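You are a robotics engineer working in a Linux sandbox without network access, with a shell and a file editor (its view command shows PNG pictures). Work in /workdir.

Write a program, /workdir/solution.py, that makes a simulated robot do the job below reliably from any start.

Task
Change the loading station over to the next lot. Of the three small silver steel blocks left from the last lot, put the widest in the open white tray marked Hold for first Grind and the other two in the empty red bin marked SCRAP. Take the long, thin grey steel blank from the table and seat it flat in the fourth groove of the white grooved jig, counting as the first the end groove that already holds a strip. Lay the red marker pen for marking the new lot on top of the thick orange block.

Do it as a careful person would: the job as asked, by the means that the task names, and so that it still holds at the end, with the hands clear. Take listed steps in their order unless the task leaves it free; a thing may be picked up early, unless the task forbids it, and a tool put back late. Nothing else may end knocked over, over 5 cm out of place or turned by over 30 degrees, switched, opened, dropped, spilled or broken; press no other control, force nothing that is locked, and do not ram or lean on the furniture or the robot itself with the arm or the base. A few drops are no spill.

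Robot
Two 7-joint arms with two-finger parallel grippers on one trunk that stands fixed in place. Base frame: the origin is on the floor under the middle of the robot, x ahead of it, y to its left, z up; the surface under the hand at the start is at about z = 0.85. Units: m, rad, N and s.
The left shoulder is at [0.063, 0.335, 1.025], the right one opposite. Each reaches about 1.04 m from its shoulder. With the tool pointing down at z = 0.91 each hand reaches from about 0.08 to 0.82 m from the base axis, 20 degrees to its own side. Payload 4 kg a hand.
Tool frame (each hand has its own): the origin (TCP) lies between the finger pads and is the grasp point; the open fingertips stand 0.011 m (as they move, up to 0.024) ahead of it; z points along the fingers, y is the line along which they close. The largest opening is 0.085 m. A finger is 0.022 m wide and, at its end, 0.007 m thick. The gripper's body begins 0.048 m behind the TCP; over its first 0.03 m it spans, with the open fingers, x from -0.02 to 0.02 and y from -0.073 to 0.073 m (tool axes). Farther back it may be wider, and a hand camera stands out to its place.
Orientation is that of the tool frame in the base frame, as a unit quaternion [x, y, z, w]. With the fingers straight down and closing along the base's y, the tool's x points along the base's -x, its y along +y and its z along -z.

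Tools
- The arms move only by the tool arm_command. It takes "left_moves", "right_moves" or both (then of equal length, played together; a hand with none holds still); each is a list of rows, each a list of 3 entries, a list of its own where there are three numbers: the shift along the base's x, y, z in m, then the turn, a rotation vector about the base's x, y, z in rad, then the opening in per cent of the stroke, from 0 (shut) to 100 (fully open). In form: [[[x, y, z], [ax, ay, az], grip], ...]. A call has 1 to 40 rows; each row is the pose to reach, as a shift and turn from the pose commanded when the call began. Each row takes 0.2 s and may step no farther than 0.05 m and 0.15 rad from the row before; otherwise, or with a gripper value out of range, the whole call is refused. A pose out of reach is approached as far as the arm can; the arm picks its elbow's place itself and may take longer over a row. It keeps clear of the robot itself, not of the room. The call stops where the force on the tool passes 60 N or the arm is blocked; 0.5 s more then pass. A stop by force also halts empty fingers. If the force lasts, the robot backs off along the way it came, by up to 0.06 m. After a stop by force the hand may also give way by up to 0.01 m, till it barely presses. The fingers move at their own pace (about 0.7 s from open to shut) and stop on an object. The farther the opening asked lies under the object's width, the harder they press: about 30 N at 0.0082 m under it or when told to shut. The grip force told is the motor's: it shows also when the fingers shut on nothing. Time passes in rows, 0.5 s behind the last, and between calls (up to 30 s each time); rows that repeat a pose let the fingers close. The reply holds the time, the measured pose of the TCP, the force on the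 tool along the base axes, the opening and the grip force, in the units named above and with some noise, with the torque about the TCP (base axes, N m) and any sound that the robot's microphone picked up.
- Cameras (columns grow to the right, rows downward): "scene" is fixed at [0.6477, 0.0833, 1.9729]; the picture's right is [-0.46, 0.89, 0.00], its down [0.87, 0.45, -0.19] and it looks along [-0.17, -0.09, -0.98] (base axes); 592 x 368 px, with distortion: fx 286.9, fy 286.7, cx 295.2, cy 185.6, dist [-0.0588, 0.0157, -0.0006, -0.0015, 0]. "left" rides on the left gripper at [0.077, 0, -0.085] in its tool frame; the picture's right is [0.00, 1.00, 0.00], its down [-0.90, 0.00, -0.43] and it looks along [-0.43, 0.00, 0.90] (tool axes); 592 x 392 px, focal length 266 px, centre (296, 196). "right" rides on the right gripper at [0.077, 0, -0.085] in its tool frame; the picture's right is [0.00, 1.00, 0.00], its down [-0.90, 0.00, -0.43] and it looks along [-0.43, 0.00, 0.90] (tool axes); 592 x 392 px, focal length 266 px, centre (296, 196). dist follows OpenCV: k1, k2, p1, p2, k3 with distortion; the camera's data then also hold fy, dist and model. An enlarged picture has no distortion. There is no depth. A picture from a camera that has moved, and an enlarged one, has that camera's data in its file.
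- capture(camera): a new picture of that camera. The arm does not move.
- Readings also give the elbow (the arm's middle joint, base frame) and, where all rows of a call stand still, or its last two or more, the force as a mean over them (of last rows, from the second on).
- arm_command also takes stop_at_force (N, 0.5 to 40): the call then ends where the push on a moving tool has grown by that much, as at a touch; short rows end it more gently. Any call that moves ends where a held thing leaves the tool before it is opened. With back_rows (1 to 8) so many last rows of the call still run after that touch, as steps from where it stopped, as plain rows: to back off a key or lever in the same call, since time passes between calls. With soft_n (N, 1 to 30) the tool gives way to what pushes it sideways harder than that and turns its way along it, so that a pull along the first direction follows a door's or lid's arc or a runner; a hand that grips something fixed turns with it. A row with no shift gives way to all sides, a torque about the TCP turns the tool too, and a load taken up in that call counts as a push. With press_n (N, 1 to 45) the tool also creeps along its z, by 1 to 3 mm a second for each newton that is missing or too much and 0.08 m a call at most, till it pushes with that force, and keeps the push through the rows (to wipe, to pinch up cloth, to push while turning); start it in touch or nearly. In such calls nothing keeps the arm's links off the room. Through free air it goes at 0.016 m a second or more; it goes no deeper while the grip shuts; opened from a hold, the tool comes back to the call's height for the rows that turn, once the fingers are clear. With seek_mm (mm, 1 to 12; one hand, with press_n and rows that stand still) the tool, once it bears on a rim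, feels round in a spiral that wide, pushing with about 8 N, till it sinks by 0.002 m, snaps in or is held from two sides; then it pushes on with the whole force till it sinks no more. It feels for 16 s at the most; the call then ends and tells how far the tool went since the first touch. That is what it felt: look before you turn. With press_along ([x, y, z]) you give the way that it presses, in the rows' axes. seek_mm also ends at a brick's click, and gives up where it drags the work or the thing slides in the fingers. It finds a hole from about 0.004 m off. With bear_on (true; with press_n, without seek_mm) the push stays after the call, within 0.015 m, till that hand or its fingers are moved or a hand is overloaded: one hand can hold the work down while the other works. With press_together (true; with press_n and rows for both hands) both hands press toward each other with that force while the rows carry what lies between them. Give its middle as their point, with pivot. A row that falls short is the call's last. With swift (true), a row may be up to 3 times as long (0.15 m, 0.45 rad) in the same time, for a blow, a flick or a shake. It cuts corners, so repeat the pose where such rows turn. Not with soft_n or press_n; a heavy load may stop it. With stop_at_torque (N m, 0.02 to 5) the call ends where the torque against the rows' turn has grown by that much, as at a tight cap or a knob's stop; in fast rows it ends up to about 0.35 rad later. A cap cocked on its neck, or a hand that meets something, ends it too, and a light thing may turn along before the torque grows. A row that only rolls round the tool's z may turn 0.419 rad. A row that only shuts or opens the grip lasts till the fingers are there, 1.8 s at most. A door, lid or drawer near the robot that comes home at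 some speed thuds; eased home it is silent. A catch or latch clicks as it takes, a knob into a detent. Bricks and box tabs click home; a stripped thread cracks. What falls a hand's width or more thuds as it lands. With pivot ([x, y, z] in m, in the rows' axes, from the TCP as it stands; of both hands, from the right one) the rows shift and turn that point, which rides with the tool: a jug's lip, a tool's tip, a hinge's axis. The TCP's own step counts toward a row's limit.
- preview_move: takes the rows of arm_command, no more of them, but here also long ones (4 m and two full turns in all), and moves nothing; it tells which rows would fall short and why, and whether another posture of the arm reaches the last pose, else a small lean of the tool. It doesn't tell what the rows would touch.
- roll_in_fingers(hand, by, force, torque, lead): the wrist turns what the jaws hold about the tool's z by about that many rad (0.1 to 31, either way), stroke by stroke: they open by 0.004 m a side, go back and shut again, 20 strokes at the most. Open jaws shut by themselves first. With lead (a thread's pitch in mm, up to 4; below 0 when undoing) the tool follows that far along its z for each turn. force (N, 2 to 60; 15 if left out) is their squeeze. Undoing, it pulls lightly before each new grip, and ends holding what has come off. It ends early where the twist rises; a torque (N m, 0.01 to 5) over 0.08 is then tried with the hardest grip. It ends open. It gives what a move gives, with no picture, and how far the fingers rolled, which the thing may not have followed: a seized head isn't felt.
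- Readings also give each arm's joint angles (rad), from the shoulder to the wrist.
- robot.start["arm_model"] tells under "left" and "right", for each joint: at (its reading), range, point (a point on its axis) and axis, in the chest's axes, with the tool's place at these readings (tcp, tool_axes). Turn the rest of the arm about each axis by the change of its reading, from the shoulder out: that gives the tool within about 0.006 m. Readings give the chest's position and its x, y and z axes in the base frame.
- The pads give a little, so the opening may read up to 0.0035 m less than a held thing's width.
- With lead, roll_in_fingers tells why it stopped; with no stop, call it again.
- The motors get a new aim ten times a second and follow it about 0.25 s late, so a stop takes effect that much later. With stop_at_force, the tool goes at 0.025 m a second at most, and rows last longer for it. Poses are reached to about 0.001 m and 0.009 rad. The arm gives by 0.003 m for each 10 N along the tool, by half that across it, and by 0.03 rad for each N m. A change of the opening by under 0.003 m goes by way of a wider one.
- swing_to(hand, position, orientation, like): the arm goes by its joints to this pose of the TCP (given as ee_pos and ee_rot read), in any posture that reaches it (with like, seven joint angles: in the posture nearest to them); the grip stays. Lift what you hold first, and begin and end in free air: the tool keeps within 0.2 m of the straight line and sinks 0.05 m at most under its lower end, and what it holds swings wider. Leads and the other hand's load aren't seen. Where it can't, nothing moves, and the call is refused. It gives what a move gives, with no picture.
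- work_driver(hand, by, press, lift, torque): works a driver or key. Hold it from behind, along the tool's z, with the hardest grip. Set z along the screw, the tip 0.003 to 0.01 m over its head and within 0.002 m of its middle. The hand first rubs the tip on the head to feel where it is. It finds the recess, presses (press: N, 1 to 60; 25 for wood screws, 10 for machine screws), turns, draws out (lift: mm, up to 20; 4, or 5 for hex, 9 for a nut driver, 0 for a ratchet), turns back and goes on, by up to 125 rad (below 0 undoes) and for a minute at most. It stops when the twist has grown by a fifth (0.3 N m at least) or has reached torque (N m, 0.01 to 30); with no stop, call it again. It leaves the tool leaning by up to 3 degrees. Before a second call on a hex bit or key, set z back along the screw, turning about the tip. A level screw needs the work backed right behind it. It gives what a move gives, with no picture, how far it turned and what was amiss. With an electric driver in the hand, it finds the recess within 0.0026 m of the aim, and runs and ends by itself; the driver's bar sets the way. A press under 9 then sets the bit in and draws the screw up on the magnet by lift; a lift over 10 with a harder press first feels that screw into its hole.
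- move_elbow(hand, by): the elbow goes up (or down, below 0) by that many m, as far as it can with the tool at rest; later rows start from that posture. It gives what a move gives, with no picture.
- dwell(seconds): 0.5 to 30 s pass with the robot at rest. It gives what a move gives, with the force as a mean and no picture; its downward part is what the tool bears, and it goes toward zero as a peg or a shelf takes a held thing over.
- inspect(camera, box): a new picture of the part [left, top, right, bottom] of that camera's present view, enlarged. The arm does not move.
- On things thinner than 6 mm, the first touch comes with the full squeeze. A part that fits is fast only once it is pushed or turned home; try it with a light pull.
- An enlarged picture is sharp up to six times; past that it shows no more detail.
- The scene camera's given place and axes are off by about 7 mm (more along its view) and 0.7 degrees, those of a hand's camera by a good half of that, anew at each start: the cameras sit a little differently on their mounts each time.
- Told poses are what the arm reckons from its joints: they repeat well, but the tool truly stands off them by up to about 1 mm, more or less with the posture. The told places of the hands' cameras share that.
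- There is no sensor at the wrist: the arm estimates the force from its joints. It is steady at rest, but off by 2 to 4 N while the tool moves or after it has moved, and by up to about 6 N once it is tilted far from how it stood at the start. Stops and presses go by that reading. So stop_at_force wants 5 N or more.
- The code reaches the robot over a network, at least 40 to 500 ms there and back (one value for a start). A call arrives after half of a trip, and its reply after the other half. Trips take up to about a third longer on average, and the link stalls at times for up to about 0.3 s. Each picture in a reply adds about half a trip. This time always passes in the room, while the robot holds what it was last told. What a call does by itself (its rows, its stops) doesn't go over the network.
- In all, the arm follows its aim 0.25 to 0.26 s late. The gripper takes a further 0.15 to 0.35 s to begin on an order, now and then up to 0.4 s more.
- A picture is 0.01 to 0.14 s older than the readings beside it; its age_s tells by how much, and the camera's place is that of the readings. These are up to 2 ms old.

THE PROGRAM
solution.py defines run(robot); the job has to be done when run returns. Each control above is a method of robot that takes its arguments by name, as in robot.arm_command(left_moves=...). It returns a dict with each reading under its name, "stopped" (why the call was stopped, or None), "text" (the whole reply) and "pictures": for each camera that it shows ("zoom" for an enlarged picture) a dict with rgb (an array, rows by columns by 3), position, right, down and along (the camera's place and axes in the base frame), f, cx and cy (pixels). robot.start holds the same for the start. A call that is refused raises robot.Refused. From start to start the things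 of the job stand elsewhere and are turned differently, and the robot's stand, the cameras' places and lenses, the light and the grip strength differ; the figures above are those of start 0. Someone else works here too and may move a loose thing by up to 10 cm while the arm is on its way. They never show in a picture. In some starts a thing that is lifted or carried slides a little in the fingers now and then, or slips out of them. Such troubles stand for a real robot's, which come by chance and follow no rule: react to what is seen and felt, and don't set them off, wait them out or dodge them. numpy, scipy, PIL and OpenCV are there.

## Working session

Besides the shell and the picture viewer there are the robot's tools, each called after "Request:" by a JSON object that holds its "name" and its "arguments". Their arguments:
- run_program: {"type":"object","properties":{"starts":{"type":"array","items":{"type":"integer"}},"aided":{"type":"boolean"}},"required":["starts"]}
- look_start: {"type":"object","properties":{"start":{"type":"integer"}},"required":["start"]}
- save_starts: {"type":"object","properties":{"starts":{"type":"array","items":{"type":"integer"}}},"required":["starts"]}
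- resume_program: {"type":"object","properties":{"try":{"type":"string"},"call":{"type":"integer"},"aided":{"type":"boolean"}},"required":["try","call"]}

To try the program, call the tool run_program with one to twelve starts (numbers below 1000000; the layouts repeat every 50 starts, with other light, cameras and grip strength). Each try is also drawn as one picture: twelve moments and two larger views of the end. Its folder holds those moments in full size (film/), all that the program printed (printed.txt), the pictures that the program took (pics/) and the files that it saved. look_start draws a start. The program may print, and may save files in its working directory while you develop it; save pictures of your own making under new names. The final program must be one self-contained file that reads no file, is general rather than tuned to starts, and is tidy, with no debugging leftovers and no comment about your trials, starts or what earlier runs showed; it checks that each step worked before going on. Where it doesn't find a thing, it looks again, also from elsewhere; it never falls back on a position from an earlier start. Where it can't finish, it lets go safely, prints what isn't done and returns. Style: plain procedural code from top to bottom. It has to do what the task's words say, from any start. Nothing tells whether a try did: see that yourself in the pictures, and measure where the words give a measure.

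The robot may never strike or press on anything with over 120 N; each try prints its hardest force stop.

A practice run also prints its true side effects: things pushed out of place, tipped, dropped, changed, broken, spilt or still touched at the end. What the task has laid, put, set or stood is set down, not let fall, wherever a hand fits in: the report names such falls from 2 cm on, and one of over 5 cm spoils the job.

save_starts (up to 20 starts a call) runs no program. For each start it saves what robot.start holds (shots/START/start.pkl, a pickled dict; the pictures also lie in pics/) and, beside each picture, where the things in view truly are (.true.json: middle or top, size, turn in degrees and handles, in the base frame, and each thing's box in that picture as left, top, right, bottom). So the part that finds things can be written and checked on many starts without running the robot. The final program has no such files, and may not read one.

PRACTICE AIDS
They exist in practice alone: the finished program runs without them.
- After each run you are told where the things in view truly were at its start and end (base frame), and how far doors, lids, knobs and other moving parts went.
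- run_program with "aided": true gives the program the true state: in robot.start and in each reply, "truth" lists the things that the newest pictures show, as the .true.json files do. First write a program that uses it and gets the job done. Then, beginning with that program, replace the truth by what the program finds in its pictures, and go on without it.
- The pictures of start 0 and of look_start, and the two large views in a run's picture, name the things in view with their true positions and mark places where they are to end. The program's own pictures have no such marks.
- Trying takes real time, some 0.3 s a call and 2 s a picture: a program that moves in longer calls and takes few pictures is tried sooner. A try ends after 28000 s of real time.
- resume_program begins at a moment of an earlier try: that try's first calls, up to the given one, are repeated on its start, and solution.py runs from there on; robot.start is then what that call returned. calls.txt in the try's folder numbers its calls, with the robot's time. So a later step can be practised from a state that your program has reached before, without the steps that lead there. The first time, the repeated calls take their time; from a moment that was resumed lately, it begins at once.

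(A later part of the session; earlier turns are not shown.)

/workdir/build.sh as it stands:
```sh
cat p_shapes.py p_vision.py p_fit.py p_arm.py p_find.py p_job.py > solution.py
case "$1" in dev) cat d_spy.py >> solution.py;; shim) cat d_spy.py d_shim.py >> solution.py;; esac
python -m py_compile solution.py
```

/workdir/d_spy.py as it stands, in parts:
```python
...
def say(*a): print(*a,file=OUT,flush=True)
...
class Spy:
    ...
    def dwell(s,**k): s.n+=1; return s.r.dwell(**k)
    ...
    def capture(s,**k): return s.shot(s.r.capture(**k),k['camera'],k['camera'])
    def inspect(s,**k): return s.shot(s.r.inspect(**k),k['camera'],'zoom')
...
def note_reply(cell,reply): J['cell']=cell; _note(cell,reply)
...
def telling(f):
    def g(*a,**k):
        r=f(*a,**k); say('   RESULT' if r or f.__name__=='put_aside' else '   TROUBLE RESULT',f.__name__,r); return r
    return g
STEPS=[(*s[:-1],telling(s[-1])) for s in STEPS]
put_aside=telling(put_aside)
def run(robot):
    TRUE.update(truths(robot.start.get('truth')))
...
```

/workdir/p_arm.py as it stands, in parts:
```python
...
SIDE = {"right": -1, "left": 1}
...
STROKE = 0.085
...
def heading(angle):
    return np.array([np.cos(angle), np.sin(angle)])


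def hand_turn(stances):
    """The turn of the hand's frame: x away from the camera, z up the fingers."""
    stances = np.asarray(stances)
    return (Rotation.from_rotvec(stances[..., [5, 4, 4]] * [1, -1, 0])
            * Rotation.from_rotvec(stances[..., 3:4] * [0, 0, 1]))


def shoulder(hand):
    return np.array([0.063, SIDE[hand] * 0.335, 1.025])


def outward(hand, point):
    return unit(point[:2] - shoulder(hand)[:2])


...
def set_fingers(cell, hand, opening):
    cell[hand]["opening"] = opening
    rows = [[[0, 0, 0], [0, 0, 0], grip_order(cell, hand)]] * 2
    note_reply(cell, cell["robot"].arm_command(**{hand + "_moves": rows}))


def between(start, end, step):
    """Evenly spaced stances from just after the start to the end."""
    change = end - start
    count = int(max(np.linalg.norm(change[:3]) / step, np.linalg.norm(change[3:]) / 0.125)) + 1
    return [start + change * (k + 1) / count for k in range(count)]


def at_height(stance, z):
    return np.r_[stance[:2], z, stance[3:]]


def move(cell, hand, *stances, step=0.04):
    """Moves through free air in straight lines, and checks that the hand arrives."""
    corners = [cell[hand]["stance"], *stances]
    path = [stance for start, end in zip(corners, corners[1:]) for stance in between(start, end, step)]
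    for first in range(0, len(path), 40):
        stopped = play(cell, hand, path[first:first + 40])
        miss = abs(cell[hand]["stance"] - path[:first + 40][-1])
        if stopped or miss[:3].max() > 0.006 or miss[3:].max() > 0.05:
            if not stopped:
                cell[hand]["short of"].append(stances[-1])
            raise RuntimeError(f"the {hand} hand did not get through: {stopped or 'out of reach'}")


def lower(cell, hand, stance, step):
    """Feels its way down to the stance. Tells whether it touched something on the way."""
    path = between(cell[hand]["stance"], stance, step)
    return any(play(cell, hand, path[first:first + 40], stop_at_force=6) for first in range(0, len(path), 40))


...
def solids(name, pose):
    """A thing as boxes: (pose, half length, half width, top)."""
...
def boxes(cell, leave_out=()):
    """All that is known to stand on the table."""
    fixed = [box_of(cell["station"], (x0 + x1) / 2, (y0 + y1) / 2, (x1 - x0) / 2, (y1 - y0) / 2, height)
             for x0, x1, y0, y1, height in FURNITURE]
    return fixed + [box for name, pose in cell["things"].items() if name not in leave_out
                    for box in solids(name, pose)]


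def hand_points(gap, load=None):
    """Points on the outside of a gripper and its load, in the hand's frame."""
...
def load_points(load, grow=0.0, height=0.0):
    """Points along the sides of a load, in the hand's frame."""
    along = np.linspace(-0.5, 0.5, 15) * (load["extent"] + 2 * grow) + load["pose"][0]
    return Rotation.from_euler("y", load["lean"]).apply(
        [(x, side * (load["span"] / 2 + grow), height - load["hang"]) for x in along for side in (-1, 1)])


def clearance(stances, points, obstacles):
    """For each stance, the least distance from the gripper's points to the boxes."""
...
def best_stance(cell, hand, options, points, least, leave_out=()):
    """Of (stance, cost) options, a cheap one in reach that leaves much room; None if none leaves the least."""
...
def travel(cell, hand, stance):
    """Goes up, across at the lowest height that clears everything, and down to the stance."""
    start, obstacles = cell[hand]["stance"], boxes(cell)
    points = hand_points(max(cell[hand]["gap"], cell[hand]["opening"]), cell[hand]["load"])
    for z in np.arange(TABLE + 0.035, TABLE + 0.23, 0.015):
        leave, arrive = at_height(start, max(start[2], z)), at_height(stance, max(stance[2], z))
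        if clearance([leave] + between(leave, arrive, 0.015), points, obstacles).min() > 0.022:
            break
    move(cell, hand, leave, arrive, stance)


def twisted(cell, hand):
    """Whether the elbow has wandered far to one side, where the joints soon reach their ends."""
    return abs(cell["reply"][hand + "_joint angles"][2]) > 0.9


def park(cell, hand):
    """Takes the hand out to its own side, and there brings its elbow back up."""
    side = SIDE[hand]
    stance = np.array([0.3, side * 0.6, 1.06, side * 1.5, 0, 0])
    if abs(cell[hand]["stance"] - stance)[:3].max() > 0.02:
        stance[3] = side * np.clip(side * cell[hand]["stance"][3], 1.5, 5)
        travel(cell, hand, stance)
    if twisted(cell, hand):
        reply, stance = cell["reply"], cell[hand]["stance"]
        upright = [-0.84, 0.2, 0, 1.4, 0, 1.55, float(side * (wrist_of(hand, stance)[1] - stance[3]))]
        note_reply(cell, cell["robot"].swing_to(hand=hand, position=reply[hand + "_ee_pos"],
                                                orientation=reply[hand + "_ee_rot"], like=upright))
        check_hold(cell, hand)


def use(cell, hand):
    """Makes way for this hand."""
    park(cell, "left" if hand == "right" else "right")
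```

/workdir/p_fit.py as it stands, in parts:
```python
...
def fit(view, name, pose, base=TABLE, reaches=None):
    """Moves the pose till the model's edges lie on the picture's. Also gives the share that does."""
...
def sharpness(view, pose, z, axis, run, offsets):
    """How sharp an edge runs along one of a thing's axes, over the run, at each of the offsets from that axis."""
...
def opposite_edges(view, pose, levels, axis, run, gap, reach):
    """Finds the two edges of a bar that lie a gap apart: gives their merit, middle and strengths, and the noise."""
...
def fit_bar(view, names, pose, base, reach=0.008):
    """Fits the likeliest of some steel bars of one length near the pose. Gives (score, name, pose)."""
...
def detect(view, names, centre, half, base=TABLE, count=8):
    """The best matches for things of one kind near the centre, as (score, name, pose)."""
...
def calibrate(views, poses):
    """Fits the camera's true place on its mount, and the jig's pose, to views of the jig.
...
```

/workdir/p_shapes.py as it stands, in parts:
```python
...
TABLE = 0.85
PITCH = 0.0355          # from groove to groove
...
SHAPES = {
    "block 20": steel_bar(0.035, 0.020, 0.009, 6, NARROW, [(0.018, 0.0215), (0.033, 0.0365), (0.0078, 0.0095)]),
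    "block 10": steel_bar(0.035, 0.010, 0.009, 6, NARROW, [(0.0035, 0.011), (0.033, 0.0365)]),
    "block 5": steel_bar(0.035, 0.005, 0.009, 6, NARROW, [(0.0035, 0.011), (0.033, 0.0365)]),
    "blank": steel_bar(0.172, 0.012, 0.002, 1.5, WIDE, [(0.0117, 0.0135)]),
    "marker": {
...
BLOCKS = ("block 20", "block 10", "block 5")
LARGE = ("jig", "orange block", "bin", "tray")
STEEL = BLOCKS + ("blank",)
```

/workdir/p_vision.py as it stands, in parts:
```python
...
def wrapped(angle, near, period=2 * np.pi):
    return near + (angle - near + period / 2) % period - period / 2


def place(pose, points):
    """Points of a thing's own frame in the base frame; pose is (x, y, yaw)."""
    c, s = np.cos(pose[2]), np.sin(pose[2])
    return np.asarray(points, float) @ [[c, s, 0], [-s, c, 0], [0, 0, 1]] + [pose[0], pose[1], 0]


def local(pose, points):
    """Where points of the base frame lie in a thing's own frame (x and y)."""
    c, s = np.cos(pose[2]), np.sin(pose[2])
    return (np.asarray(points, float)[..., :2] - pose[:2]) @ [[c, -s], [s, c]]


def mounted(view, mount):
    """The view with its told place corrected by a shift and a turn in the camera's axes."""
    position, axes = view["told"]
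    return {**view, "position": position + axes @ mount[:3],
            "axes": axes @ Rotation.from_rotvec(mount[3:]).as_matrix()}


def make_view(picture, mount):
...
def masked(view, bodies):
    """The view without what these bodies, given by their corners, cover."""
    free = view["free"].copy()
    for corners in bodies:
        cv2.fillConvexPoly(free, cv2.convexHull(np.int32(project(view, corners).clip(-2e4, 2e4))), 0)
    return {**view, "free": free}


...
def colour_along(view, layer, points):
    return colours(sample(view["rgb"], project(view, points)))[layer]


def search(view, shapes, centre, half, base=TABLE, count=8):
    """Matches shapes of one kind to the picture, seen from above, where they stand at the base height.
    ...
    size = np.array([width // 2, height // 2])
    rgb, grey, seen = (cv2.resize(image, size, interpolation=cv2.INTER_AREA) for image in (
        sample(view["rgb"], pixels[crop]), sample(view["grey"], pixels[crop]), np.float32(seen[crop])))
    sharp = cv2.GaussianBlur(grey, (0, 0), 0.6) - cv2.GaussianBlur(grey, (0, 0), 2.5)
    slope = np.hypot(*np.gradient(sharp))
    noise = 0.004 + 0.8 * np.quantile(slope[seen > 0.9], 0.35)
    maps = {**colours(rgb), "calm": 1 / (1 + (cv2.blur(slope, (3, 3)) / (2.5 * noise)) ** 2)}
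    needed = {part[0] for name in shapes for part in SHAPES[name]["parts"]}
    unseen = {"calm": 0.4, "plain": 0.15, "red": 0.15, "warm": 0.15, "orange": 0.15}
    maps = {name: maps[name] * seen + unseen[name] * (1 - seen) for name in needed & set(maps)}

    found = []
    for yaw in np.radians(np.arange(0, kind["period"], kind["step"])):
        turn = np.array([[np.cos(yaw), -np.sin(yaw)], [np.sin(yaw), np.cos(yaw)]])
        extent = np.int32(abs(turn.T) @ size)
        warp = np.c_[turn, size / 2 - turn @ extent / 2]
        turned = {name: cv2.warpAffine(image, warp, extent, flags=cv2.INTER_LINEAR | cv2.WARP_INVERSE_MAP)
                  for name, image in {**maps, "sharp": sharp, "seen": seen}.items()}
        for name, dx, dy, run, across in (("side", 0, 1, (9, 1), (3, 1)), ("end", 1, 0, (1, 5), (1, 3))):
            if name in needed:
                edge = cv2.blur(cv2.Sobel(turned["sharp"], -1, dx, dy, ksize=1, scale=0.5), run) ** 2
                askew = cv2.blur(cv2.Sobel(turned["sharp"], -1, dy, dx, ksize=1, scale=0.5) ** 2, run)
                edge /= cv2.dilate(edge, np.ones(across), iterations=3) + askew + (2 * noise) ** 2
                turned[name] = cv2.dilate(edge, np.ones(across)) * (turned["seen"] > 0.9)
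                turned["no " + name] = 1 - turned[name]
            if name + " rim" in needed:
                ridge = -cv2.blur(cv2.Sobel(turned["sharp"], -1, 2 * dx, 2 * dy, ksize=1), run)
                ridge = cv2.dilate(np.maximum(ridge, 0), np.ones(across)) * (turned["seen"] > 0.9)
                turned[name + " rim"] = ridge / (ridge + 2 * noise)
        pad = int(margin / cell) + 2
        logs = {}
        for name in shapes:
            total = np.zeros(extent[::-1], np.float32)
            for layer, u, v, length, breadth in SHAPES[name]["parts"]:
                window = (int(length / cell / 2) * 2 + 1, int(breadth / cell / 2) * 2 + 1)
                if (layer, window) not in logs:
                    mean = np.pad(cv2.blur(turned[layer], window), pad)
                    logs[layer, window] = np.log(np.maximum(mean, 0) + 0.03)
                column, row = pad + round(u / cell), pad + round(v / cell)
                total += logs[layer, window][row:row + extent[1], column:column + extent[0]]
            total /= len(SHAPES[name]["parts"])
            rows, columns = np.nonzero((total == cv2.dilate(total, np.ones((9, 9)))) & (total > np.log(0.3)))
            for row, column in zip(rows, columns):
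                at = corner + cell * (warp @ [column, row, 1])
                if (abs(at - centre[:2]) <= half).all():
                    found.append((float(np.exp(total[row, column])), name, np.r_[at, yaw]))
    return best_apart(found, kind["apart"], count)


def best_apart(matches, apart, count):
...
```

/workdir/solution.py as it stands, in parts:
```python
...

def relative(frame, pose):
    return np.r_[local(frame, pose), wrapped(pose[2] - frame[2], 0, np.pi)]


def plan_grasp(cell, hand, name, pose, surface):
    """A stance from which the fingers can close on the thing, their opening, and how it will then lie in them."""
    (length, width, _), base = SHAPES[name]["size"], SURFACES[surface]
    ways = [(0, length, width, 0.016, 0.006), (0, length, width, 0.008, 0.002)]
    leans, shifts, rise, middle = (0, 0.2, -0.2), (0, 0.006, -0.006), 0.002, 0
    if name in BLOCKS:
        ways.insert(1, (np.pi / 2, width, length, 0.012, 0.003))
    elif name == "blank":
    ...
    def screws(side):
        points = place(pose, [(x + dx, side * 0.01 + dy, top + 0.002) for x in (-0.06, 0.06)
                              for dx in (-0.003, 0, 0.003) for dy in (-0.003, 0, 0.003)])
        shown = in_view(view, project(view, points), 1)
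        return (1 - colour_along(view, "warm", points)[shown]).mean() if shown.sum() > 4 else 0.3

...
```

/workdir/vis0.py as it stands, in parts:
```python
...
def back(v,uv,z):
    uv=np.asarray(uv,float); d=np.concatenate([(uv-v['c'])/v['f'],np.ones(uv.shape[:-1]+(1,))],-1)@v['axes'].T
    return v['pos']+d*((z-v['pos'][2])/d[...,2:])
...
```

View /workdir/pics/a.png

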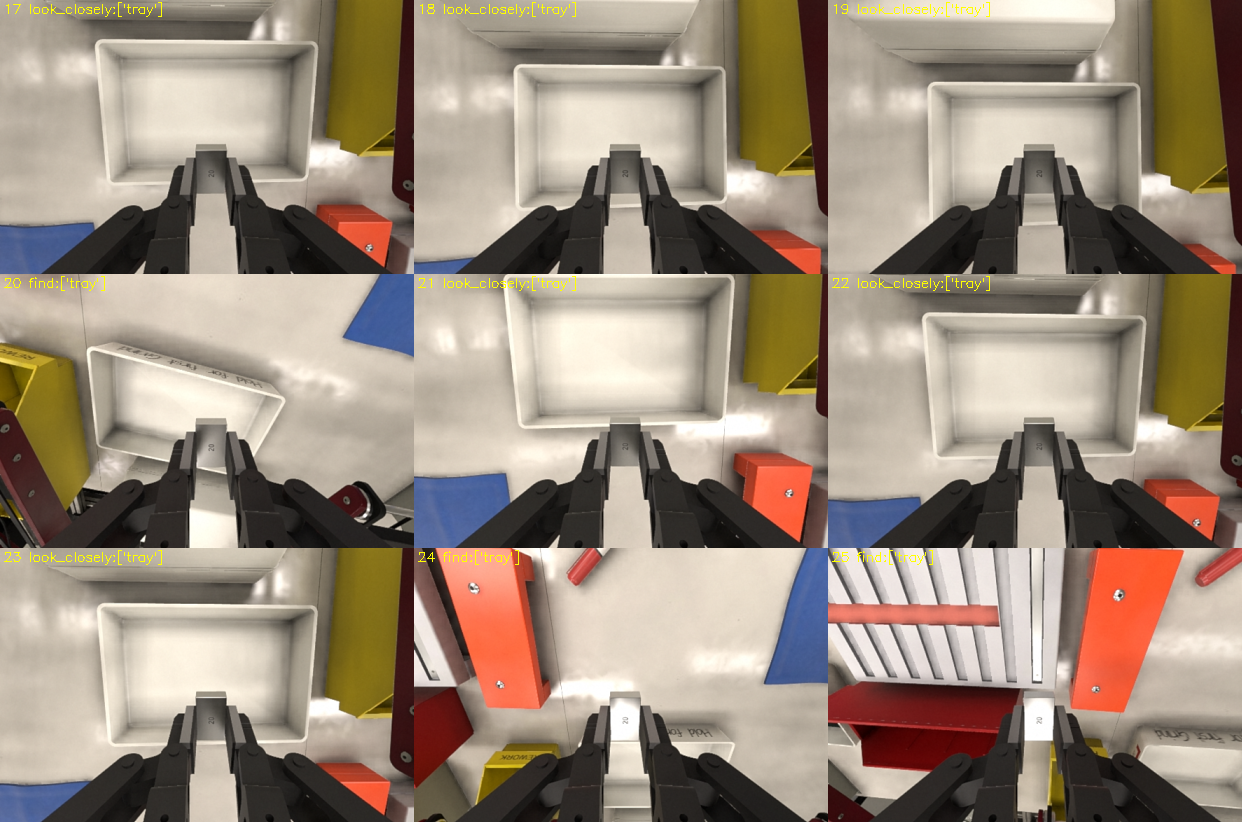

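```bash
cd /workdir && mkdir -p old/v3 && cp p_*.py old/v3/ && python - <<'EOF'
def sub(path,a,b,n=1):
    s=open(path).read(); assert s.count(a)>=1,(path,a); open(path,'w').write(s.replace(a,b) if n==0 else s.replace(a,b,n))
# hidden edges of large things count as neither there nor missing
sub('p_vision.py','''        for name, dx, dy, run, across in (("side"''','''        shown = turned["seen"] > 0.9
        for name, dx, dy, run, across in (("side"''')
sub('p_vision.py','''turned[name] = cv2.dilate(edge, np.ones(across)) * (turned["seen"] > 0.9)''','''turned[name] = np.where(shown, cv2.dilate(edge, np.ones(across)), hidden)''')
sub('p_vision.py','''                ridge = cv2.dilate(np.maximum(ridge, 0), np.ones(across)) * (turned["seen"] > 0.9)
                turned[name + " rim"] = ridge / (ridge + 2 * noise)''','''                ridge = cv2.dilate(np.maximum(ridge, 0), np.ones(across))
                turned[name + " rim"] = np.where(shown, ridge / (ridge + 2 * noise), hidden)''')
sub('p_vision.py','''    unseen = {"calm": 0.4, "plain": 0.15, "red": 0.15, "warm": 0.15, "orange": 0.15}
    maps = {name: maps[name] * seen + unseen[name] * (1 - seen) for name in needed & set(maps)}
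''','''    hidden = np.float32(0 if shapes[0] in STEEL else 0.3)
    maps = {name: maps[name] * seen + max(hidden, 0.4 if name == "calm" else 0.15) * (1 - seen)
            for name in needed & set(maps)}
''')
sub('p_vision.py','(total > np.log(0.3))','(total > np.log(max(0.3, hidden + 0.06)))')

sub('p_arm.py','''    """Goes up, across at the lowest height that clears everything, and down to the stance."""
    start, obstacles = cell[hand]["stance"], boxes(cell)
    points = hand_points(max(cell[hand]["gap"], cell[hand]["opening"]), cell[hand]["load"])
    for z in np.arange(TABLE + 0.035, TABLE + 0.23, 0.015):
        leave, arrive = at_height(start, max(start[2], z)), at_height(stance, max(stance[2], z))
        if clearance([leave] + between(leave, arrive, 0.015), points, obstacles).min() > 0.022:
            break
    move(cell, hand, leave, arrive, stance)
''','''    """Goes up, round the shoulder at the lowest height that clears everything, and down to the stance."""
    start, obstacles, centre = cell[hand]["stance"], boxes(cell), shoulder(hand)[:2]
    points = hand_points(max(cell[hand]["gap"], cell[hand]["opening"]), cell[hand]["load"])
    middle = (start + stance) / 2
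    middle[:2] = centre + outward(hand, middle) * np.linalg.norm([start[:2], stance[:2]] - centre, axis=1).mean()
    for z in np.arange(TABLE + 0.035, TABLE + 0.23, 0.01):
        corners = [at_height(corner, max(corner[2], z)) for corner in (start, middle, stance)]
        if clearance(corners + path_through(corners, 0.015), points, obstacles).min() > 0.018:
            break
    move(cell, hand, *corners, stance)
''')
sub('p_arm.py','''def between(start, end, step):
    """Evenly spaced stances from just after the start to the end."""
    change = end - start
    count = int(max(np.linalg.norm(change[:3]) / step, np.linalg.norm(change[3:]) / 0.125)) + 1
    return [start + change * (k + 1) / count for k in range(count)]
''','''def path_through(corners, step):
    """Stances along straight lines from just after the first corner to the last."""
    path = []
    for start, change in zip(corners, np.diff(corners, axis=0)):
        count = int(max(np.linalg.norm(change[:3]) / step, np.linalg.norm(change[3:]) / 0.125) + 0.98)
        path += [start + change * (k + 1) / count for k in range(count)]
    return path or corners[-1:]
''')
sub('p_arm.py','''    corners = [cell[hand]["stance"], *stances]
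    path = [stance for start, end in zip(corners, corners[1:]) for stance in between(start, end, step)]
''','''    path = path_through([cell[hand]["stance"], *stances], step)
''')
sub('p_arm.py','path = between(cell[hand]["stance"], stance, step)','path = path_through([cell[hand]["stance"], stance], step)')
sub('p_arm.py','stance = np.array([0.3, side * 0.6, 1.06, side * 1.5, 0, 0])','stance = np.array([0.38, side * 0.65, 1.06, side * 1.5, 0, 0])')
sub('p_arm.py','upright = [-0.84, 0.2, 0, 1.4, 0, 1.55,','upright = [-0.78, 0.4, 0, 1.3, 0, 1.45,')
EOF
cat > p_find.py <<'EOF'


# ---------------------------------------------------------------- finding the things

# From where the table is searched, in the frame of the jig's first place.
LOOKOUTS = [(-0.12, -0.1), (-0.12, 0.14), (-0.12, 0.36), (0.06, 0.36), (0.06, 0.1), (0.08, -0.1), (0.22, 0.44)]
TABLE_EDGE = -0.24

# Where the search for the large things begins, in the same frame.
NEIGHBOURS = [("bin", 0.17, -0.07, np.pi / 2), ("orange block", 0.02, 0.18, 0), ("tray", 0.28, 0.42, np.pi / 2)]

# What a small thing can lie on, and how high that is.
SURFACES = {"table": TABLE, "jig": TABLE + 0.056, "orange block": TABLE + 0.05,
            "tray": TABLE + 0.0035, "bin": TABLE + 0.0035}


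def own_parts(cell, hand):
    """The corners of the fingers and of the load, which the hand's camera sees."""
    stance, half, load = cell[hand]["stance"], cell[hand]["gap"] / 2, cell[hand]["load"]
    tips = 1.8 * (2 * half) ** 2
    parts = [[(0.013, half - 0.002, half + 0.012, tips - 0.002), (0.015, half - 0.002, half + 0.02, tips + 0.04)],
             [(0.021, half, half + 0.03, tips + 0.034), (0.021, 0, 0.08, 0.09)]]
    bodies = [[(x, side * y, z) for width, inner, outer, z in part for x in (-width, width) for y in (inner, outer)]
              for part in parts for side in (-1, 1)]
    if load:
        bodies.append(load_points(load, 0.003, SHAPES[load["name"]]["level"]))
    return [stance[:3] + hand_turn(stance).apply(body) for body in bodies]


def box_corners(box):
    pose, length, width, top = box
    return place(pose, [(x, y, z) for x in (-length, length) for y in (-width, width) for z in (TABLE, top)])


def table_cover(cell):
    """The corners of the large things, whose edges must not be taken for a small thing's."""
    fixed = [box_corners(box) for box in boxes(cell, leave_out=cell["things"])]
    return fixed + [np.vstack([box_corners(box) for box in solids(name, pose)])
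                    for name, pose in cell["things"].items() if name in LARGE]


def look(cell, hand, box=None):
    if box is None:
        picture = cell["robot"].capture(camera=hand)["pictures"][hand]
    else:
        picture = cell["robot"].inspect(camera=hand, box=box)["pictures"]["zoom"]
    return masked(make_view(picture, cell[hand]["mount"]), own_parts(cell, hand))


def holder(cell):
    """The hand that holds something, if one does."""
    return next((hand for hand in SIDE if cell[hand]["load"]), None)


def hands_for(*points):
    """Both hands, first the one that has less far to reach."""
    return sorted(SIDE, key=lambda hand: max(np.linalg.norm(point[:2] - shoulder(hand)[:2]) for point in points))


def go_over(cell, hands, point, height, yaws, ahead=0.0):
    """Takes the first of the hands that can to where its camera looks at the point, and tells which."""
    for hand in [holder(cell)] if holder(cell) else hands:
        away = outward(hand, point)
        options = [(np.r_[point[:2] + ahead * heading(yaw + turn) - (height + more) * np.sin(tilt) * away,
                          point[2] + (height + more) * np.cos(tilt), yaw + turn, tilt * away],
                    0.03 * abs(tilt) + 0.04 * abs(turn) + 0.3 * more)
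                   for yaw in yaws for turn in (0, -0.25, 0.25, -0.5, 0.5)
                   for tilt in (0, 0.15, -0.15, 0.3, -0.3, 0.45) for more in (0, 0.05)]
        opening = cell[hand]["opening"] if cell[hand]["load"] else STROKE
        stance = best_stance(cell, hand, options, hand_points(opening, cell[hand]["load"]), 0.012)
        if stance is not None:
            use(cell, hand)
            cell[hand]["opening"] = opening
            travel(cell, hand, stance)
            return hand
    return None


def lies_within(cell, surface, point, margin=0.0):
    if surface == "table":
        return local(cell["station"], point)[0] > TABLE_EDGE
    if surface == "jig":
        pose, *half, _ = solids("jig", cell["things"]["jig"])[0]
    else:
        pose, half = cell["things"][surface], np.divide(SHAPES[surface]["size"][:2], 2)
    return (abs(local(pose, point)) + margin < half).all()


def was_there(cell, name, pose):
    """How much a place on the jig looked like the thing before the job began."""
    x, y, turn = relative(cell["things"]["jig"], pose)
    if abs(y - 3 * PITCH) < 0.008 and abs(turn) < 0.05:
        return 1.0
    return max(fit_bar(view, [name], np.r_[place(jig, [x, y, 0])[:2], jig[2] + turn], SURFACES["jig"], 0.003)[0]
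               for view, jig in cell["bare jig"])


def seen_near(cell, view, names, centre, half, surface):
    """The things of the names' kind that a view shows on a surface, the surest first, as (score, name, pose).

    Small things that are surely there are noted as being in the hands' way."""
    if names[0] in LARGE:
        return detect(view, names, centre, half)
    if surface == "table":
        view = masked(view, table_cover(cell))
    elif not lies_within(cell, surface, centre, -max(half)):
        return []
    matches = detect(view, BLOCKS if names[0] in BLOCKS else names, centre, half, SURFACES[surface],
                     30 if surface == "jig" else 8)
    matches = [match for match in matches if lies_within(cell, surface, match[2])]
    if surface == "jig" and names[0] in STEEL:
        matches = best_apart([(np.sqrt(score * max(score - was_there(cell, name, pose), 0)), name, pose)
                              for score, name, pose in matches if score > 0.2], 0, 8)
    for score, name, pose in matches[::-1]:
        if surface == "table" and score > SHAPES[name]["sure"]:
            cell["things"][name] = pose
    return matches


def look_closely(cell, hands, names, match, surface, other_side=False):
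    """Looks at a match from just above, and follows it till it is squarely in view. Gives it anew, or None."""
    _, name, pose = match
    shape, side = SHAPES[name], cell["view yaw"] + np.pi
    for _ in range(3):
        yaw = wrapped(pose[2] + shape["view turn"], side, np.pi)
        hand = go_over(cell, hands, np.r_[pose[:2], SURFACES[surface] + shape["size"][2]], shape["view height"],
                       [yaw] if other_side else [yaw, yaw + np.pi], 0.03 * (name in LARGE))
        if hand is None:
            return None
        cell["view yaw"] = cell[hand]["stance"][3]
        matches = seen_near(cell, look(cell, hand, shape["zoom"]), names, pose, (0.13, 0.13), surface)
        matches = [match for match in matches if match[1] in names and match[0] > shape["least"]]
        if not matches:
            return None
        match = max(matches, key=lambda match: match[0] - 3 * min(np.linalg.norm(match[2][:2] - pose[:2]), 0.04))
        if alike(match[2], pose, 0.025, 0.3):
            return match
        pose = match[2]
    return None


def confirm(cell, hands, names, match, surface):
    """Makes sure of a match from close by, and from the other side too where it is faint."""
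    match = look_closely(cell, hands, names, match, surface)
    if match is None or match[0] > SHAPES[match[1]]["sure"]:
        return match
    second = look_closely(cell, hands, names, match, surface, other_side=True)
    if second is None or second[0] > SHAPES[match[1]]["sure"]:
        return second
    x, y, turn = abs(relative(match[2], second[2]))
    same = y < 0.004 and turn < 0.1 and x < 0.1 * SHAPES[match[1]]["size"][0]
    return max(match, second, key=lambda match: match[0]) if same else None


def near_any(pose, places, distance):
    return sum(np.linalg.norm(pose[:2] - other[:2]) < distance for other in places)


def find(cell, names, near, surfaces=("table",), not_at=(), goal=()):
    """Searches for one of the named things, from where it should be outward. Gives name, pose and surface."""
    spots = [near[:2]] + sorted((place(cell["station"], [x, y, 0])[:2] for x, y in LOOKOUTS),
                                key=lambda spot: np.linalg.norm(spot - near[:2]))
    for yaw in (0, np.pi):
        tried = list(not_at)
        for spot in spots:
            hand = go_over(cell, hands_for(spot), np.r_[spot, TABLE], 0.18, [yaw])
            if hand is None:
                continue
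            view = look(cell, hand)
            if "marker" not in names:
                seen_near(cell, view, ["marker"], spot, (0.2, 0.25), "table")
            sights = [(match, surface) for surface in surfaces
                      for match in seen_near(cell, view, names, spot, (0.2, 0.25), surface)
                      if match[0] > 0.8 * SHAPES[match[1]]["least"] and not near_any(match[2], tried, 0.015)]
            sights.sort(key=lambda sight: -sight[0][0] * (1 if sight[0][1] in names else 0.4))
            for match, surface in sights[:3]:
                tried.append(match[2])
                match = confirm(cell, hands_for(match[2], *goal), names, match, surface)
                if match and not near_any(match[2], not_at, 0.015):
                    return match[1], match[2], surface
        surfaces = SURFACES if names[0] not in LARGE else surfaces
    raise LookupError(f"found no {'block' if names[0] in BLOCKS else names[0]}")


def locate(cell, name, guess):
    """Brings the pose of one of the large things up to date."""
    match = confirm(cell, hands_for(guess), [name], (0, name, guess), "table")
    pose = match[2] if match else find(cell, [name], guess)[1]
    cell["things"][name] = np.r_[pose[:2], wrapped(pose[2], guess[2], np.radians(SHAPES[name]["period"]))]


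def still_there(cell, view, name):
    """Whether the view shows one of the large things where it is thought to stand."""
    pose = cell["things"][name]
    return any(score > 0.35 and alike(found, pose, 0.008, 0.05)
               for score, _, found in seen_near(cell, view, [name], pose, (0.13, 0.13), "table")[:1])


def calibrate_hand(cell, hand):
    """Shows the jig to a hand's camera from two sides, and so finds how it sits on its mount."""
    views, poses = [], []
    for turn, shift in ((0, -0.04), (np.pi, 0.02)):
        point = place(cell["things"]["jig"], [0, shift, SURFACES["jig"]])
        if not go_over(cell, [hand], point, 0.12, [wrapped(cell["things"]["jig"][2], 0, np.pi) + turn]):
            return False
        views.append(look(cell, hand))
        matches = search(views[-1], ["jig"], point, (0.15, 0.15), count=3)
        fits = [calibrate(views[-1:], [pose]) for _, _, pose in matches]
        if not fits:
            return False
        poses.append(max(fits, key=lambda fit: fit[2])[1])
    mount, jig, share = calibrate(views, poses)
    if share < 0.7:
        return False
    cell[hand]["mount"], cell["things"]["jig"] = mount, jig
    cell["bare jig"] += [(mounted(view, mount), jig) for view in views]
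    return True


def wide_views(cell):
    """Views of the table from high up: first from where the hands are, then from other places."""
    for hand in SIDE:
        yield look(cell, hand)
    for x, y in ((0.36, -0.15), (0.45, -0.3), (0.3, 0.05), (0.45, 0.05)):
        move(cell, "left", np.array([0.38, 0.65, 1.1, 1.5, 0, 0]))
        move(cell, "right", np.array([x, y, 1.1, -0.6, 0, 0]))
        yield look(cell, "right")


def face_screws(cell):
    """Turns the orange block's frame so that its screws lie on the side of -y."""
    pose, view = cell["things"]["orange block"], look(cell, min(SIDE, key=lambda hand: abs(cell[hand]["stance"][1])))
    heads = [place(pose, [(x + dx, y + dy, SURFACES["orange block"] + 0.002) for x in (-0.06, 0.06)
                          for dx in (-0.003, 0, 0.003) for dy in (-0.003, 0, 0.003)]) for y in (-0.01, 0.01)]
    pose[2] += np.pi * np.argmin([colour_along(view, "warm", points).mean() for points in heads])


def survey(cell):
    """Finds the jig, calibrates the hands' cameras on it, and finds the large things round it."""
    for view in wide_views(cell):
        matches = search(view, ["jig"], (0.45, -0.1), (0.25, 0.4), count=3)
        fits = [calibrate([view], [pose]) for _, _, pose in matches]
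        _, jig, share = max(fits, key=lambda fit: fit[2], default=(None, None, 0))
        if share > 0.5:
            cell["station"] = cell["things"]["jig"] = jig
            if all(calibrate_hand(cell, hand) or calibrate_hand(cell, hand) for hand in ("left", "right")):
                break
    else:
        raise LookupError("found no jig")
    cell["station"] = cell["things"]["jig"]
    for name, x, y, turn in NEIGHBOURS:
        locate(cell, name, np.r_[place(cell["station"], [x, y, 0])[:2], cell["station"][2] + turn])
        if name == "orange block":
            face_screws(cell)
EOF
python - <<'EOF'
def sub(path,a,b,n=1):
    s=open(path).read(); assert s.count(a)>=1,(path,a); open(path,'w').write(s.replace(a,b) if n==0 else s.replace(a,b,n))
sub('/workdir/p_vision.py','''def mounted(view''','''def relative(frame, pose):
    """A pose in a thing's own frame, with its ends not told apart."""
    return np.r_[local(frame, pose), wrapped(pose[2] - frame[2], 0, np.pi)]


def alike(pose, other, distance, turn):
    difference = relative(pose, other)
    return np.linalg.norm(difference[:2]) < distance and abs(difference[2]) < turn


def mounted(view''')
EOF
cat > p_job.py <<'EOF'


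# ---------------------------------------------------------------- picking up and setting down
# A load's pose is that of the thing in the level frame of the stance that holds it.

CORNER = 0.011          # half the width of a fingertip
PINCH_LEAN = -0.3       # flat fingertips ride over a thin strip; their corners hold it
GROOVE_FLOOR = TABLE + 0.051


def ahead_of(stance, x, y=0.0, z=0.0):
    return stance + np.r_[place([0, 0, stance[3]], [x, y, z]), 0, 0, 0]


def plan_grasp(cell, hand, name, pose, surface):
    """A stance from which the fingers can close on the thing, their opening, and how it will then lie in them."""
    (length, width, _), base, spot = SHAPES[name]["size"], SURFACES[surface], pose
    ways = [(0, length, width, 0.016, 0.006), (0, length, width, 0.008, 0.002)]
    leans, shifts, rise, middle = (0, 0.2, -0.2), (0, 0.006, -0.006), 0.002, 0
    if name in BLOCKS:
        ways.insert(1, (np.pi / 2, width, length, 0.012, 0.003))
    elif name == "marker":
        shifts = (0, 0.015, -0.015, 0.03, -0.03)
    else:
        leans, shifts, rise, middle = (PINCH_LEAN,), (0, -0.02, 0.02, -0.04), 0, -0.003
        x, y, turn = relative(cell["things"]["jig"], pose)
        if surface == "jig" and abs(turn) < 0.45 and abs(x) < 0.05:
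            # The jig's cross channel leaves room for the fingertips.
            spot, shifts = place(cell["things"]["jig"], [0, y - x * np.tan(turn), 0]), (0,)
            base = GROOVE_FLOOR if abs(wrapped(y, 0, PITCH)) + length / 2 * abs(turn) < 0.004 else base
    itself = [other for other, at in cell["things"].items() if other not in LARGE and near_any(at, [pose], 0.012)]
    below = [surface] if surface in ("jig", "orange block") else []
    for turn, extent, span, play, least in ways:
        options = [(ahead_of(np.r_[spot[:2], base, yaw, lean * heading(yaw)], middle + shift, 0,
                             rise + CORNER * abs(np.sin(lean))),
                    0.8 * abs(shift) + 0.04 * abs(lean) + 0.2 * (spot[:2] - pose[:2]) @ heading(yaw))
                   for yaw in pose[2] + turn + np.array([0, np.pi]) for shift in shifts for lean in leans]
        stance = best_stance(cell, hand, options, hand_points(span + play), least, [name, *itself, *below])
        if stance is not None:
            load = {"name": name, "span": span, "extent": extent, "hang": stance[2] - base,
                    "pose": np.r_[local(stance[[0, 1, 3]], pose)[0], 0, 0], "lean": stance[4:] @ heading(stance[3])}
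            return stance, span + play, load
    return None


def marker_shift(view, pose, base):
    """How far along its axis the marker lies from the pose, going by its red cap; None if it is not there."""
    along = np.arange(-0.1, 0.1005, 0.001)
    warm = colour_along(view, "warm", place(pose, np.c_[along, 0 * along, 0 * along + base + 0.017]))
    fits = [(np.mean([warm[(along > shift + start) & (along < shift + end)].mean() * sign
                      for start, end, sign in ((0.025, 0.04, 1), (0.004, 0.017, -1), (-0.056, -0.04, -1))]), shift)
            for shift in np.arange(-0.03, 0.0305, 0.001)]
    best = max(fits)[0]
    return np.median([shift for fit, shift in fits if fit > best - 0.01]) if best > 0.2 else None


def slide_out(cell, hand):
    """Draws a load that reaches under the orange block out from under it."""
    stance, load = cell[hand]["stance"], cell[hand]["load"]
    slab = solids("orange block", cell["things"]["orange block"])
    if clearance([stance], load_points(load), slab)[0] < 0.002:
        options = [(ahead_of(stance, *distance * heading(angle), 0.002), distance)
                   for distance in np.arange(0.01, 0.1, 0.01) for angle in np.arange(8) * np.pi / 4]
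        free = best_stance(cell, hand, options, hand_points(cell[hand]["gap"], load), 0.004)
        if free is not None:
            move(cell, hand, free, step=0.005)


def pick_up(cell, hands, name, pose, surface):
    for hand in hands:
        plan = plan_grasp(cell, hand, name, pose, surface)
        if plan:
            break
    else:
        raise RuntimeError("neither hand can get at it")
    stance, opening, load = plan
    use(cell, hand)
    cell[hand]["opening"] = opening
    travel(cell, hand, at_height(stance, stance[2] + 0.028))
    set_fingers(cell, hand, opening)
    thin = name == "blank"
    move(cell, hand, at_height(stance, stance[2] + 0.028))
    touched = lower(cell, hand, at_height(stance, stance[2] - 0.006 * thin), 0.002)
    if touched and cell[hand]["stance"][2] > stance[2] + (0.0015 if thin else 0.004):
        raise RuntimeError("a finger came down on something")
    if name == "marker":
        shift = marker_shift(look(cell, hand), pose, SURFACES[surface])
        if shift is None or abs(shift) > 0.012:
            raise RuntimeError("it is not between the fingers")
    if thin:
        load["hang"] += min(cell[hand]["stance"][2] - stance[2], 0) * (surface == "jig")
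        play(cell, hand, [at_height(stance, cell[hand]["stance"][2] - 0.0012)])
    set_fingers(cell, hand, load["span"] - 0.0055 if thin else 0)
    gap = cell[hand]["gap"]
    if not any(low < gap < high for low, high in SHAPES[name]["gaps"]):
        raise RuntimeError("the fingers did not close on it")
    cell[hand]["load"] = {**load, "least gap": gap - 0.003}
    cell["things"] = {other: at for other, at in cell["things"].items()
                      if other in LARGE or not (other == name or near_any(at, [pose], 0.012))}
    if surface == "table":
        slide_out(cell, hand)
    move(cell, hand, ahead_of(cell[hand]["stance"], 0, 0, 0.025), step=0.008)


def carrying_stance(load, pose, base):
    """The stance at which the load lies level at the pose."""
    yaw = pose[2] - load["pose"][2]
    return np.r_[place([*pose[:2], yaw], [*-load["pose"][:2], 0])[:2], base + load["hang"],
                 yaw, load["lean"] * heading(yaw)]


def set_down(cell, hand, stance, clear, slack):
    """Lowers the load from the clear height till it rests, lets go and draws back."""
    move(cell, hand, at_height(stance, clear))
    touched = clear > stance[2] + 0.015 and lower(cell, hand, at_height(stance, stance[2] + 0.01), 0.005)
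    touched = touched or lower(cell, hand, at_height(stance, stance[2] - 0.008), 0.0015)
    if not touched or cell[hand]["stance"][2] > stance[2] + slack:
        raise RuntimeError("it did not come to rest where it should")
    let_go(cell, hand)
    move(cell, hand, at_height(stance, stance[2] + 0.02), step=0.008)
    move(cell, hand, at_height(stance, max(clear, stance[2] + 0.04)))


def let_go(cell, hand):
    cell[hand]["load"], cell["last seen"] = None, cell[hand]["stance"][:2]
    set_fingers(cell, hand, cell[hand]["gap"] + 0.008)


def put_aside(cell, hand):
    """Lays the load on a free part of the table that both hands reach."""
    load = cell[hand]["load"]
    poses = [np.r_[place(cell["station"], [x, y, 0])[:2], cell["station"][2] + turn] for x in (-0.185, -0.155, -0.09)
             for y in np.arange(-0.1, 0.42, 0.03) for turn in (np.pi / 2, -np.pi / 2)]
    options = [(carrying_stance(load, pose, TABLE), 0.05 * abs(pose[1])) for pose in poses]
    stance = best_stance(cell, hand, options, hand_points(0.05, load), 0.005)
    if stance is None:
        raise RuntimeError("there is no room on the table")
    travel(cell, hand, at_height(stance, stance[2] + 0.03))
    set_down(cell, hand, stance, stance[2] + 0.03, 0.015)


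def bring(cell, hand, target, plan, aside=0.0):
    """Takes the load to just above the place that the plan chooses, and looks whether the target is still there.

    Gives the stance for setting down, and the view."""
    for again in (False, True):
        stance, load = plan(cell, hand, target), cell[hand]["load"]
        if stance is None:
            put_aside(cell, hand)
            raise RuntimeError("the hand cannot get at its place")
        above = at_height(stance, TABLE + SHAPES[target]["size"][2] + 0.03 + load["hang"])
        options = [(ahead_of(above, x, aside), -x) for x in (0.03, 0.015, 0)]
        lookout = best_stance(cell, hand, options, hand_points(cell[hand]["gap"], load), 0.01)
        travel(cell, hand, above if lookout is None else lookout)
        view = look(cell, hand)
        if again or still_there(cell, view, target):
            return np.r_[stance[:3], cell[hand]["stance"][3:]], view
        locate(cell, target, cell["things"][target])


# ---------------------------------------------------------------- the three kinds of place

def place_within(cell, hand, target):
    """A stance that sets the load on a free part of the floor of the bin or the tray."""
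    load, pose = cell[hand]["load"], cell["things"][target]
    away, options = outward(hand, pose), []
    for x in np.arange(-0.06, 0.07, 0.02):
        for y in (0, -0.008, 0.008) if target == "bin" else (0, -0.02, 0.02, -0.04, 0.04):
            point = place(pose, [x, y, 0])[:2]
            if not near_any(point, cell["put"], 0.035):
                options += [(np.r_[point, SURFACES[target] + load["hang"], yaw, tilt * away],
                             0.02 * np.linalg.norm(tilt * away - load["lean"] * heading(yaw)) + 0.05 * np.hypot(x, y))
                            for yaw in pose[2] + np.arange(4) * np.pi / 2 for tilt in (0, 0.12, -0.12, 0.24, 0.36)]
    return best_stance(cell, hand, options, hand_points(cell[hand]["gap"] + 0.008, {**load, "hang": 0}), 0.004)


def put_in(cell, hand, target):
    """Sets the load down on the floor of the bin or the tray. Tells whether it is there."""
    stance, _ = bring(cell, hand, target, place_within)
    set_down(cell, hand, stance, TABLE + SHAPES[target]["size"][2] + 0.025, 0.018)
    if not still_there(cell, look(cell, hand), target):
        locate(cell, target, cell["things"][target])
    return lies_within(cell, target, cell["last seen"], 0.015)


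def place_in_groove(cell, hand, target):
    load = cell[hand]["load"]
    options = [(carrying_stance(load, cell["things"][target] + [0, 0, turn], GROOVE_FLOOR), 0) for turn in (0, np.pi)]
    return best_stance(cell, hand, options, hand_points(0.02, load), 0, [target, "orange block"])


def refit_jig(cell, view):
    jig, share = fit(view, "jig", cell["things"]["jig"])
    if share < 0.4:
        raise RuntimeError("the jig is not where it was")
    cell["things"]["jig"] = jig


def measure_blank(view, stance, load):
    """How the blank lies in the fingers, going by the half of it that the camera sees."""
    frame, (length, width, height) = stance[[0, 1, 3]], SHAPES["blank"]["size"]
    levels = [stance[2] - load["hang"] + height] * 2
    near_end = max(load["pose"][0] - length / 2, -0.1)
    (_, y, _, _), turn = max(((opposite_edges(view, frame + [0, 0, turn], levels, 0, (near_end + 0.008, -0.016),
                                              width, 0.002), turn) for turn in np.arange(-0.03, 0.031, 0.002)),
                             key=lambda option: option[0][0])
    step = np.linalg.norm(stance[:3] - view["position"]) / view["f"] / 4
    offsets = np.arange(-0.107, -0.025, step)
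    ends = sharpness(view, np.r_[place(frame, [0, y, 0])[:2], frame[2] + turn], levels[0], 1, (-0.005, 0.005), offsets)
    ends *= np.exp(-((offsets - near_end) / 0.02) ** 2)
    x = offsets[ends.argmax()] + length / 2 if ends.max() > 0.01 else load["pose"][0]
    return np.array([x, y + x * turn, turn])


def blank_is_seated(cell, hand):
    """Looks whether the blank lies within the fourth groove, clear of its ends and sides."""
    jig = cell["things"]["jig"]
    hand = go_over(cell, [hand, *SIDE], np.r_[jig[:2], GROOVE_FLOOR], 0.1, [jig[2], jig[2] + np.pi]) or hand
    view = look(cell, hand, SHAPES["blank"]["zoom"])
    refit_jig(cell, view)
    jig = cell["things"]["jig"]
    _, _, pose = fit_bar(view, ["blank"], jig, GROOVE_FLOOR, 0.015)
    x, y, turn = abs(relative(jig, pose))
    bridge = place(jig, [(along, 0, GROOVE_FLOOR + 0.002) for along in (-0.004, 0, 0.004)])
    return colour_along(view, "plain", bridge).min() > 0.5 and x < 0.0026 and y + 0.086 * turn < 0.003


def seat_blank(cell, hand, target):
    """Sets the blank into the fourth groove. Tells whether it lies in it."""
    # Over the plain ridge beside the groove, one picture shows both the jig and how the blank lies in the fingers.
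    stance, view = bring(cell, hand, target, place_in_groove, PITCH / 2)
    load = cell[hand]["load"]
    load["pose"] = measure_blank(view, cell[hand]["stance"], load)
    for rise in (0.018, 0.012):
        refit_jig(cell, view)
        jig = cell["things"]["jig"]
        stance = carrying_stance(load, np.r_[jig[:2], wrapped(jig[2], stance[3], np.pi)], GROOVE_FLOOR)
        move(cell, hand, at_height(stance, stance[2] + rise), step=0.01)
        view = look(cell, hand) if rise > 0.015 else None
    set_down(cell, hand, stance, stance[2] + 0.012, 0.009)
    return blank_is_seated(cell, hand)


def place_on_top(cell, hand, target):
    """A stance that lays the marker along the top of the orange block, beside its screws."""
    load, pose = cell[hand]["load"], cell["things"][target]
    options = [(carrying_stance(load, np.r_[place(pose, [0, 0.009, 0])[:2], pose[2] + turn], SURFACES[target]), 0)
               for turn in (0, np.pi)]
    return best_stance(cell, hand, options, hand_points(0.028, load), 0.002, [target])


def lay_on(cell, hand, target):
    """Lays the marker on the orange block. Tells whether it stays well within its top."""
    stance, _ = bring(cell, hand, target, place_on_top)
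    set_down(cell, hand, stance, stance[2] + 0.025, 0.012)
    cell["robot"].dwell(seconds=2)
    match = confirm(cell, [hand, *SIDE], ["marker"], (0, "marker", cell["things"][target]), target)
    return match is not None and lies_within(cell, target, match[2], 0.01)


# ---------------------------------------------------------------- the job

# What is moved, where the search for it begins (from the jig), where it goes and how it is put there.
STEPS = [("put the widest block in the tray", ["block 20"], (0.06, 0.36), "tray", put_in),
         ("put the second block in the bin", ["block 10", "block 5"], (-0.16, -0.04), "bin", put_in),
         ("put the third block in the bin", ["block 10", "block 5"], (-0.16, -0.04), "bin", put_in),
         ("seat the blank in the fourth groove", ["blank"], (-0.14, 0.28), "jig", seat_blank),
         ("lay the marker on the orange block", ["marker"], (-0.1, 0.33), "orange block", lay_on)]


def back_off(cell):
    """After a mishap, frees empty fingers, raises a hand that is low and straightens a twisted arm."""
    for hand in SIDE:
        try:
            if not cell[hand]["load"] and cell[hand]["opening"] < cell[hand]["gap"] - 0.002:
                set_fingers(cell, hand, cell[hand]["gap"] + 0.008)
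            stance = cell[hand]["stance"]
            if stance[2] < TABLE + 0.13:
                move(cell, hand, at_height(stance, stance[2] + 0.02), step=0.01)
            if twisted(cell, hand):
                park(cell, hand)
        except (RuntimeError, cell["robot"].Refused):
            continue


def do_step(cell, names, start, target, put):
    """Moves one thing to its place, trying again after a mishap. Gives what went wrong last, or None."""
    cell["last seen"] = place(cell["station"], [*start, 0])[:2]
    surfaces, missed, trouble = ["table"], [], None
    for _ in range(10):
        try:
            if trouble:
                locate(cell, target, cell["things"][target])
            if not holder(cell):
                not_at = cell["put"] + [pose for pose in missed if near_any(pose, missed, 0.01) > 2]
                goal = cell["things"][target]
                name, pose, surface = find(cell, names, cell["last seen"], surfaces, not_at, [goal])
                cell["last seen"] = pose[:2]
                missed.append(pose)
                pick_up(cell, hands_for(pose, goal), name, pose, surface)
            surfaces, missed = SURFACES, []
            if put(cell, holder(cell), target):
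                cell["put"].append(cell["last seen"])
                return None
            trouble = "it is not in its place"
        except (RuntimeError, cell["robot"].Refused) as error:
            trouble = str(error)
            back_off(cell)
        except LookupError as error:
            return str(error)
    return trouble


def free_hand(cell, hand):
    """Gets rid of what the hand still holds: on a free part of the table, or else on what lies below it."""
    try:
        put_aside(cell, hand)
    except (RuntimeError, cell["robot"].Refused):
        if cell[hand]["load"]:
            lower(cell, hand, at_height(cell[hand]["stance"], TABLE - 0.005), 0.004)
            let_go(cell, hand)
        back_off(cell)


def run(robot):
    cell = {"robot": robot, "things": {}, "put": [], "bare jig": [], "view yaw": 0.0}
    for hand in SIDE:
        cell[hand] = {"opening": STROKE, "load": None, "mount": np.zeros(6), "short of": []}
    note_reply(cell, robot.start)
    steps_left = list(STEPS)
    try:
        survey(cell)
        while steps_left:
            words, *step = steps_left[0]
            trouble = do_step(cell, *step)
            if trouble:
                print(f"Not done: {words} ({trouble}).")
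            steps_left.pop(0)
            if holder(cell):
                free_hand(cell, holder(cell))
        for hand in SIDE:
            park(cell, hand)
    except (LookupError, RuntimeError, robot.Refused) as error:
        back_off(cell)
        for words, *_ in steps_left:
            print(f"Not done: {words} ({error}).")
EOF
python - <<'EOF'
s=open('/workdir/d_spy.py').read()
s=s.replace("put_aside=telling(put_aside)\n","""put_aside=telling(put_aside); still_there=telling(still_there)
_mb=measure_blank
def measure_blank(view,stance,load):
    r=_mb(view,stance,load)
    say('   HELD',(r*[1000,1000,57.3]).round(2),'plan',(load['pose']*1000).round(1),'true',(relative(stance[[0,1,3]],TRUE['blank'])*[1000,1000,57.3]).round(2) if 'blank' in TRUE else '')
    return r
""")
open('/workdir/d_spy.py','w').write(s)
EOF
./build.sh dev && cat > rep.sh <<'EOF'
for d in runs/$1*; do echo "== $d $(grep -c '^#' $d/say.txt) calls"; grep "TROUBLE\|MOVED\|HELD\|CAL.*False\|put_aside\b.*None" $d/say.txt | cut -c1-170; done
EOF
chmod +x rep.sh
```

```text
(no output)
```

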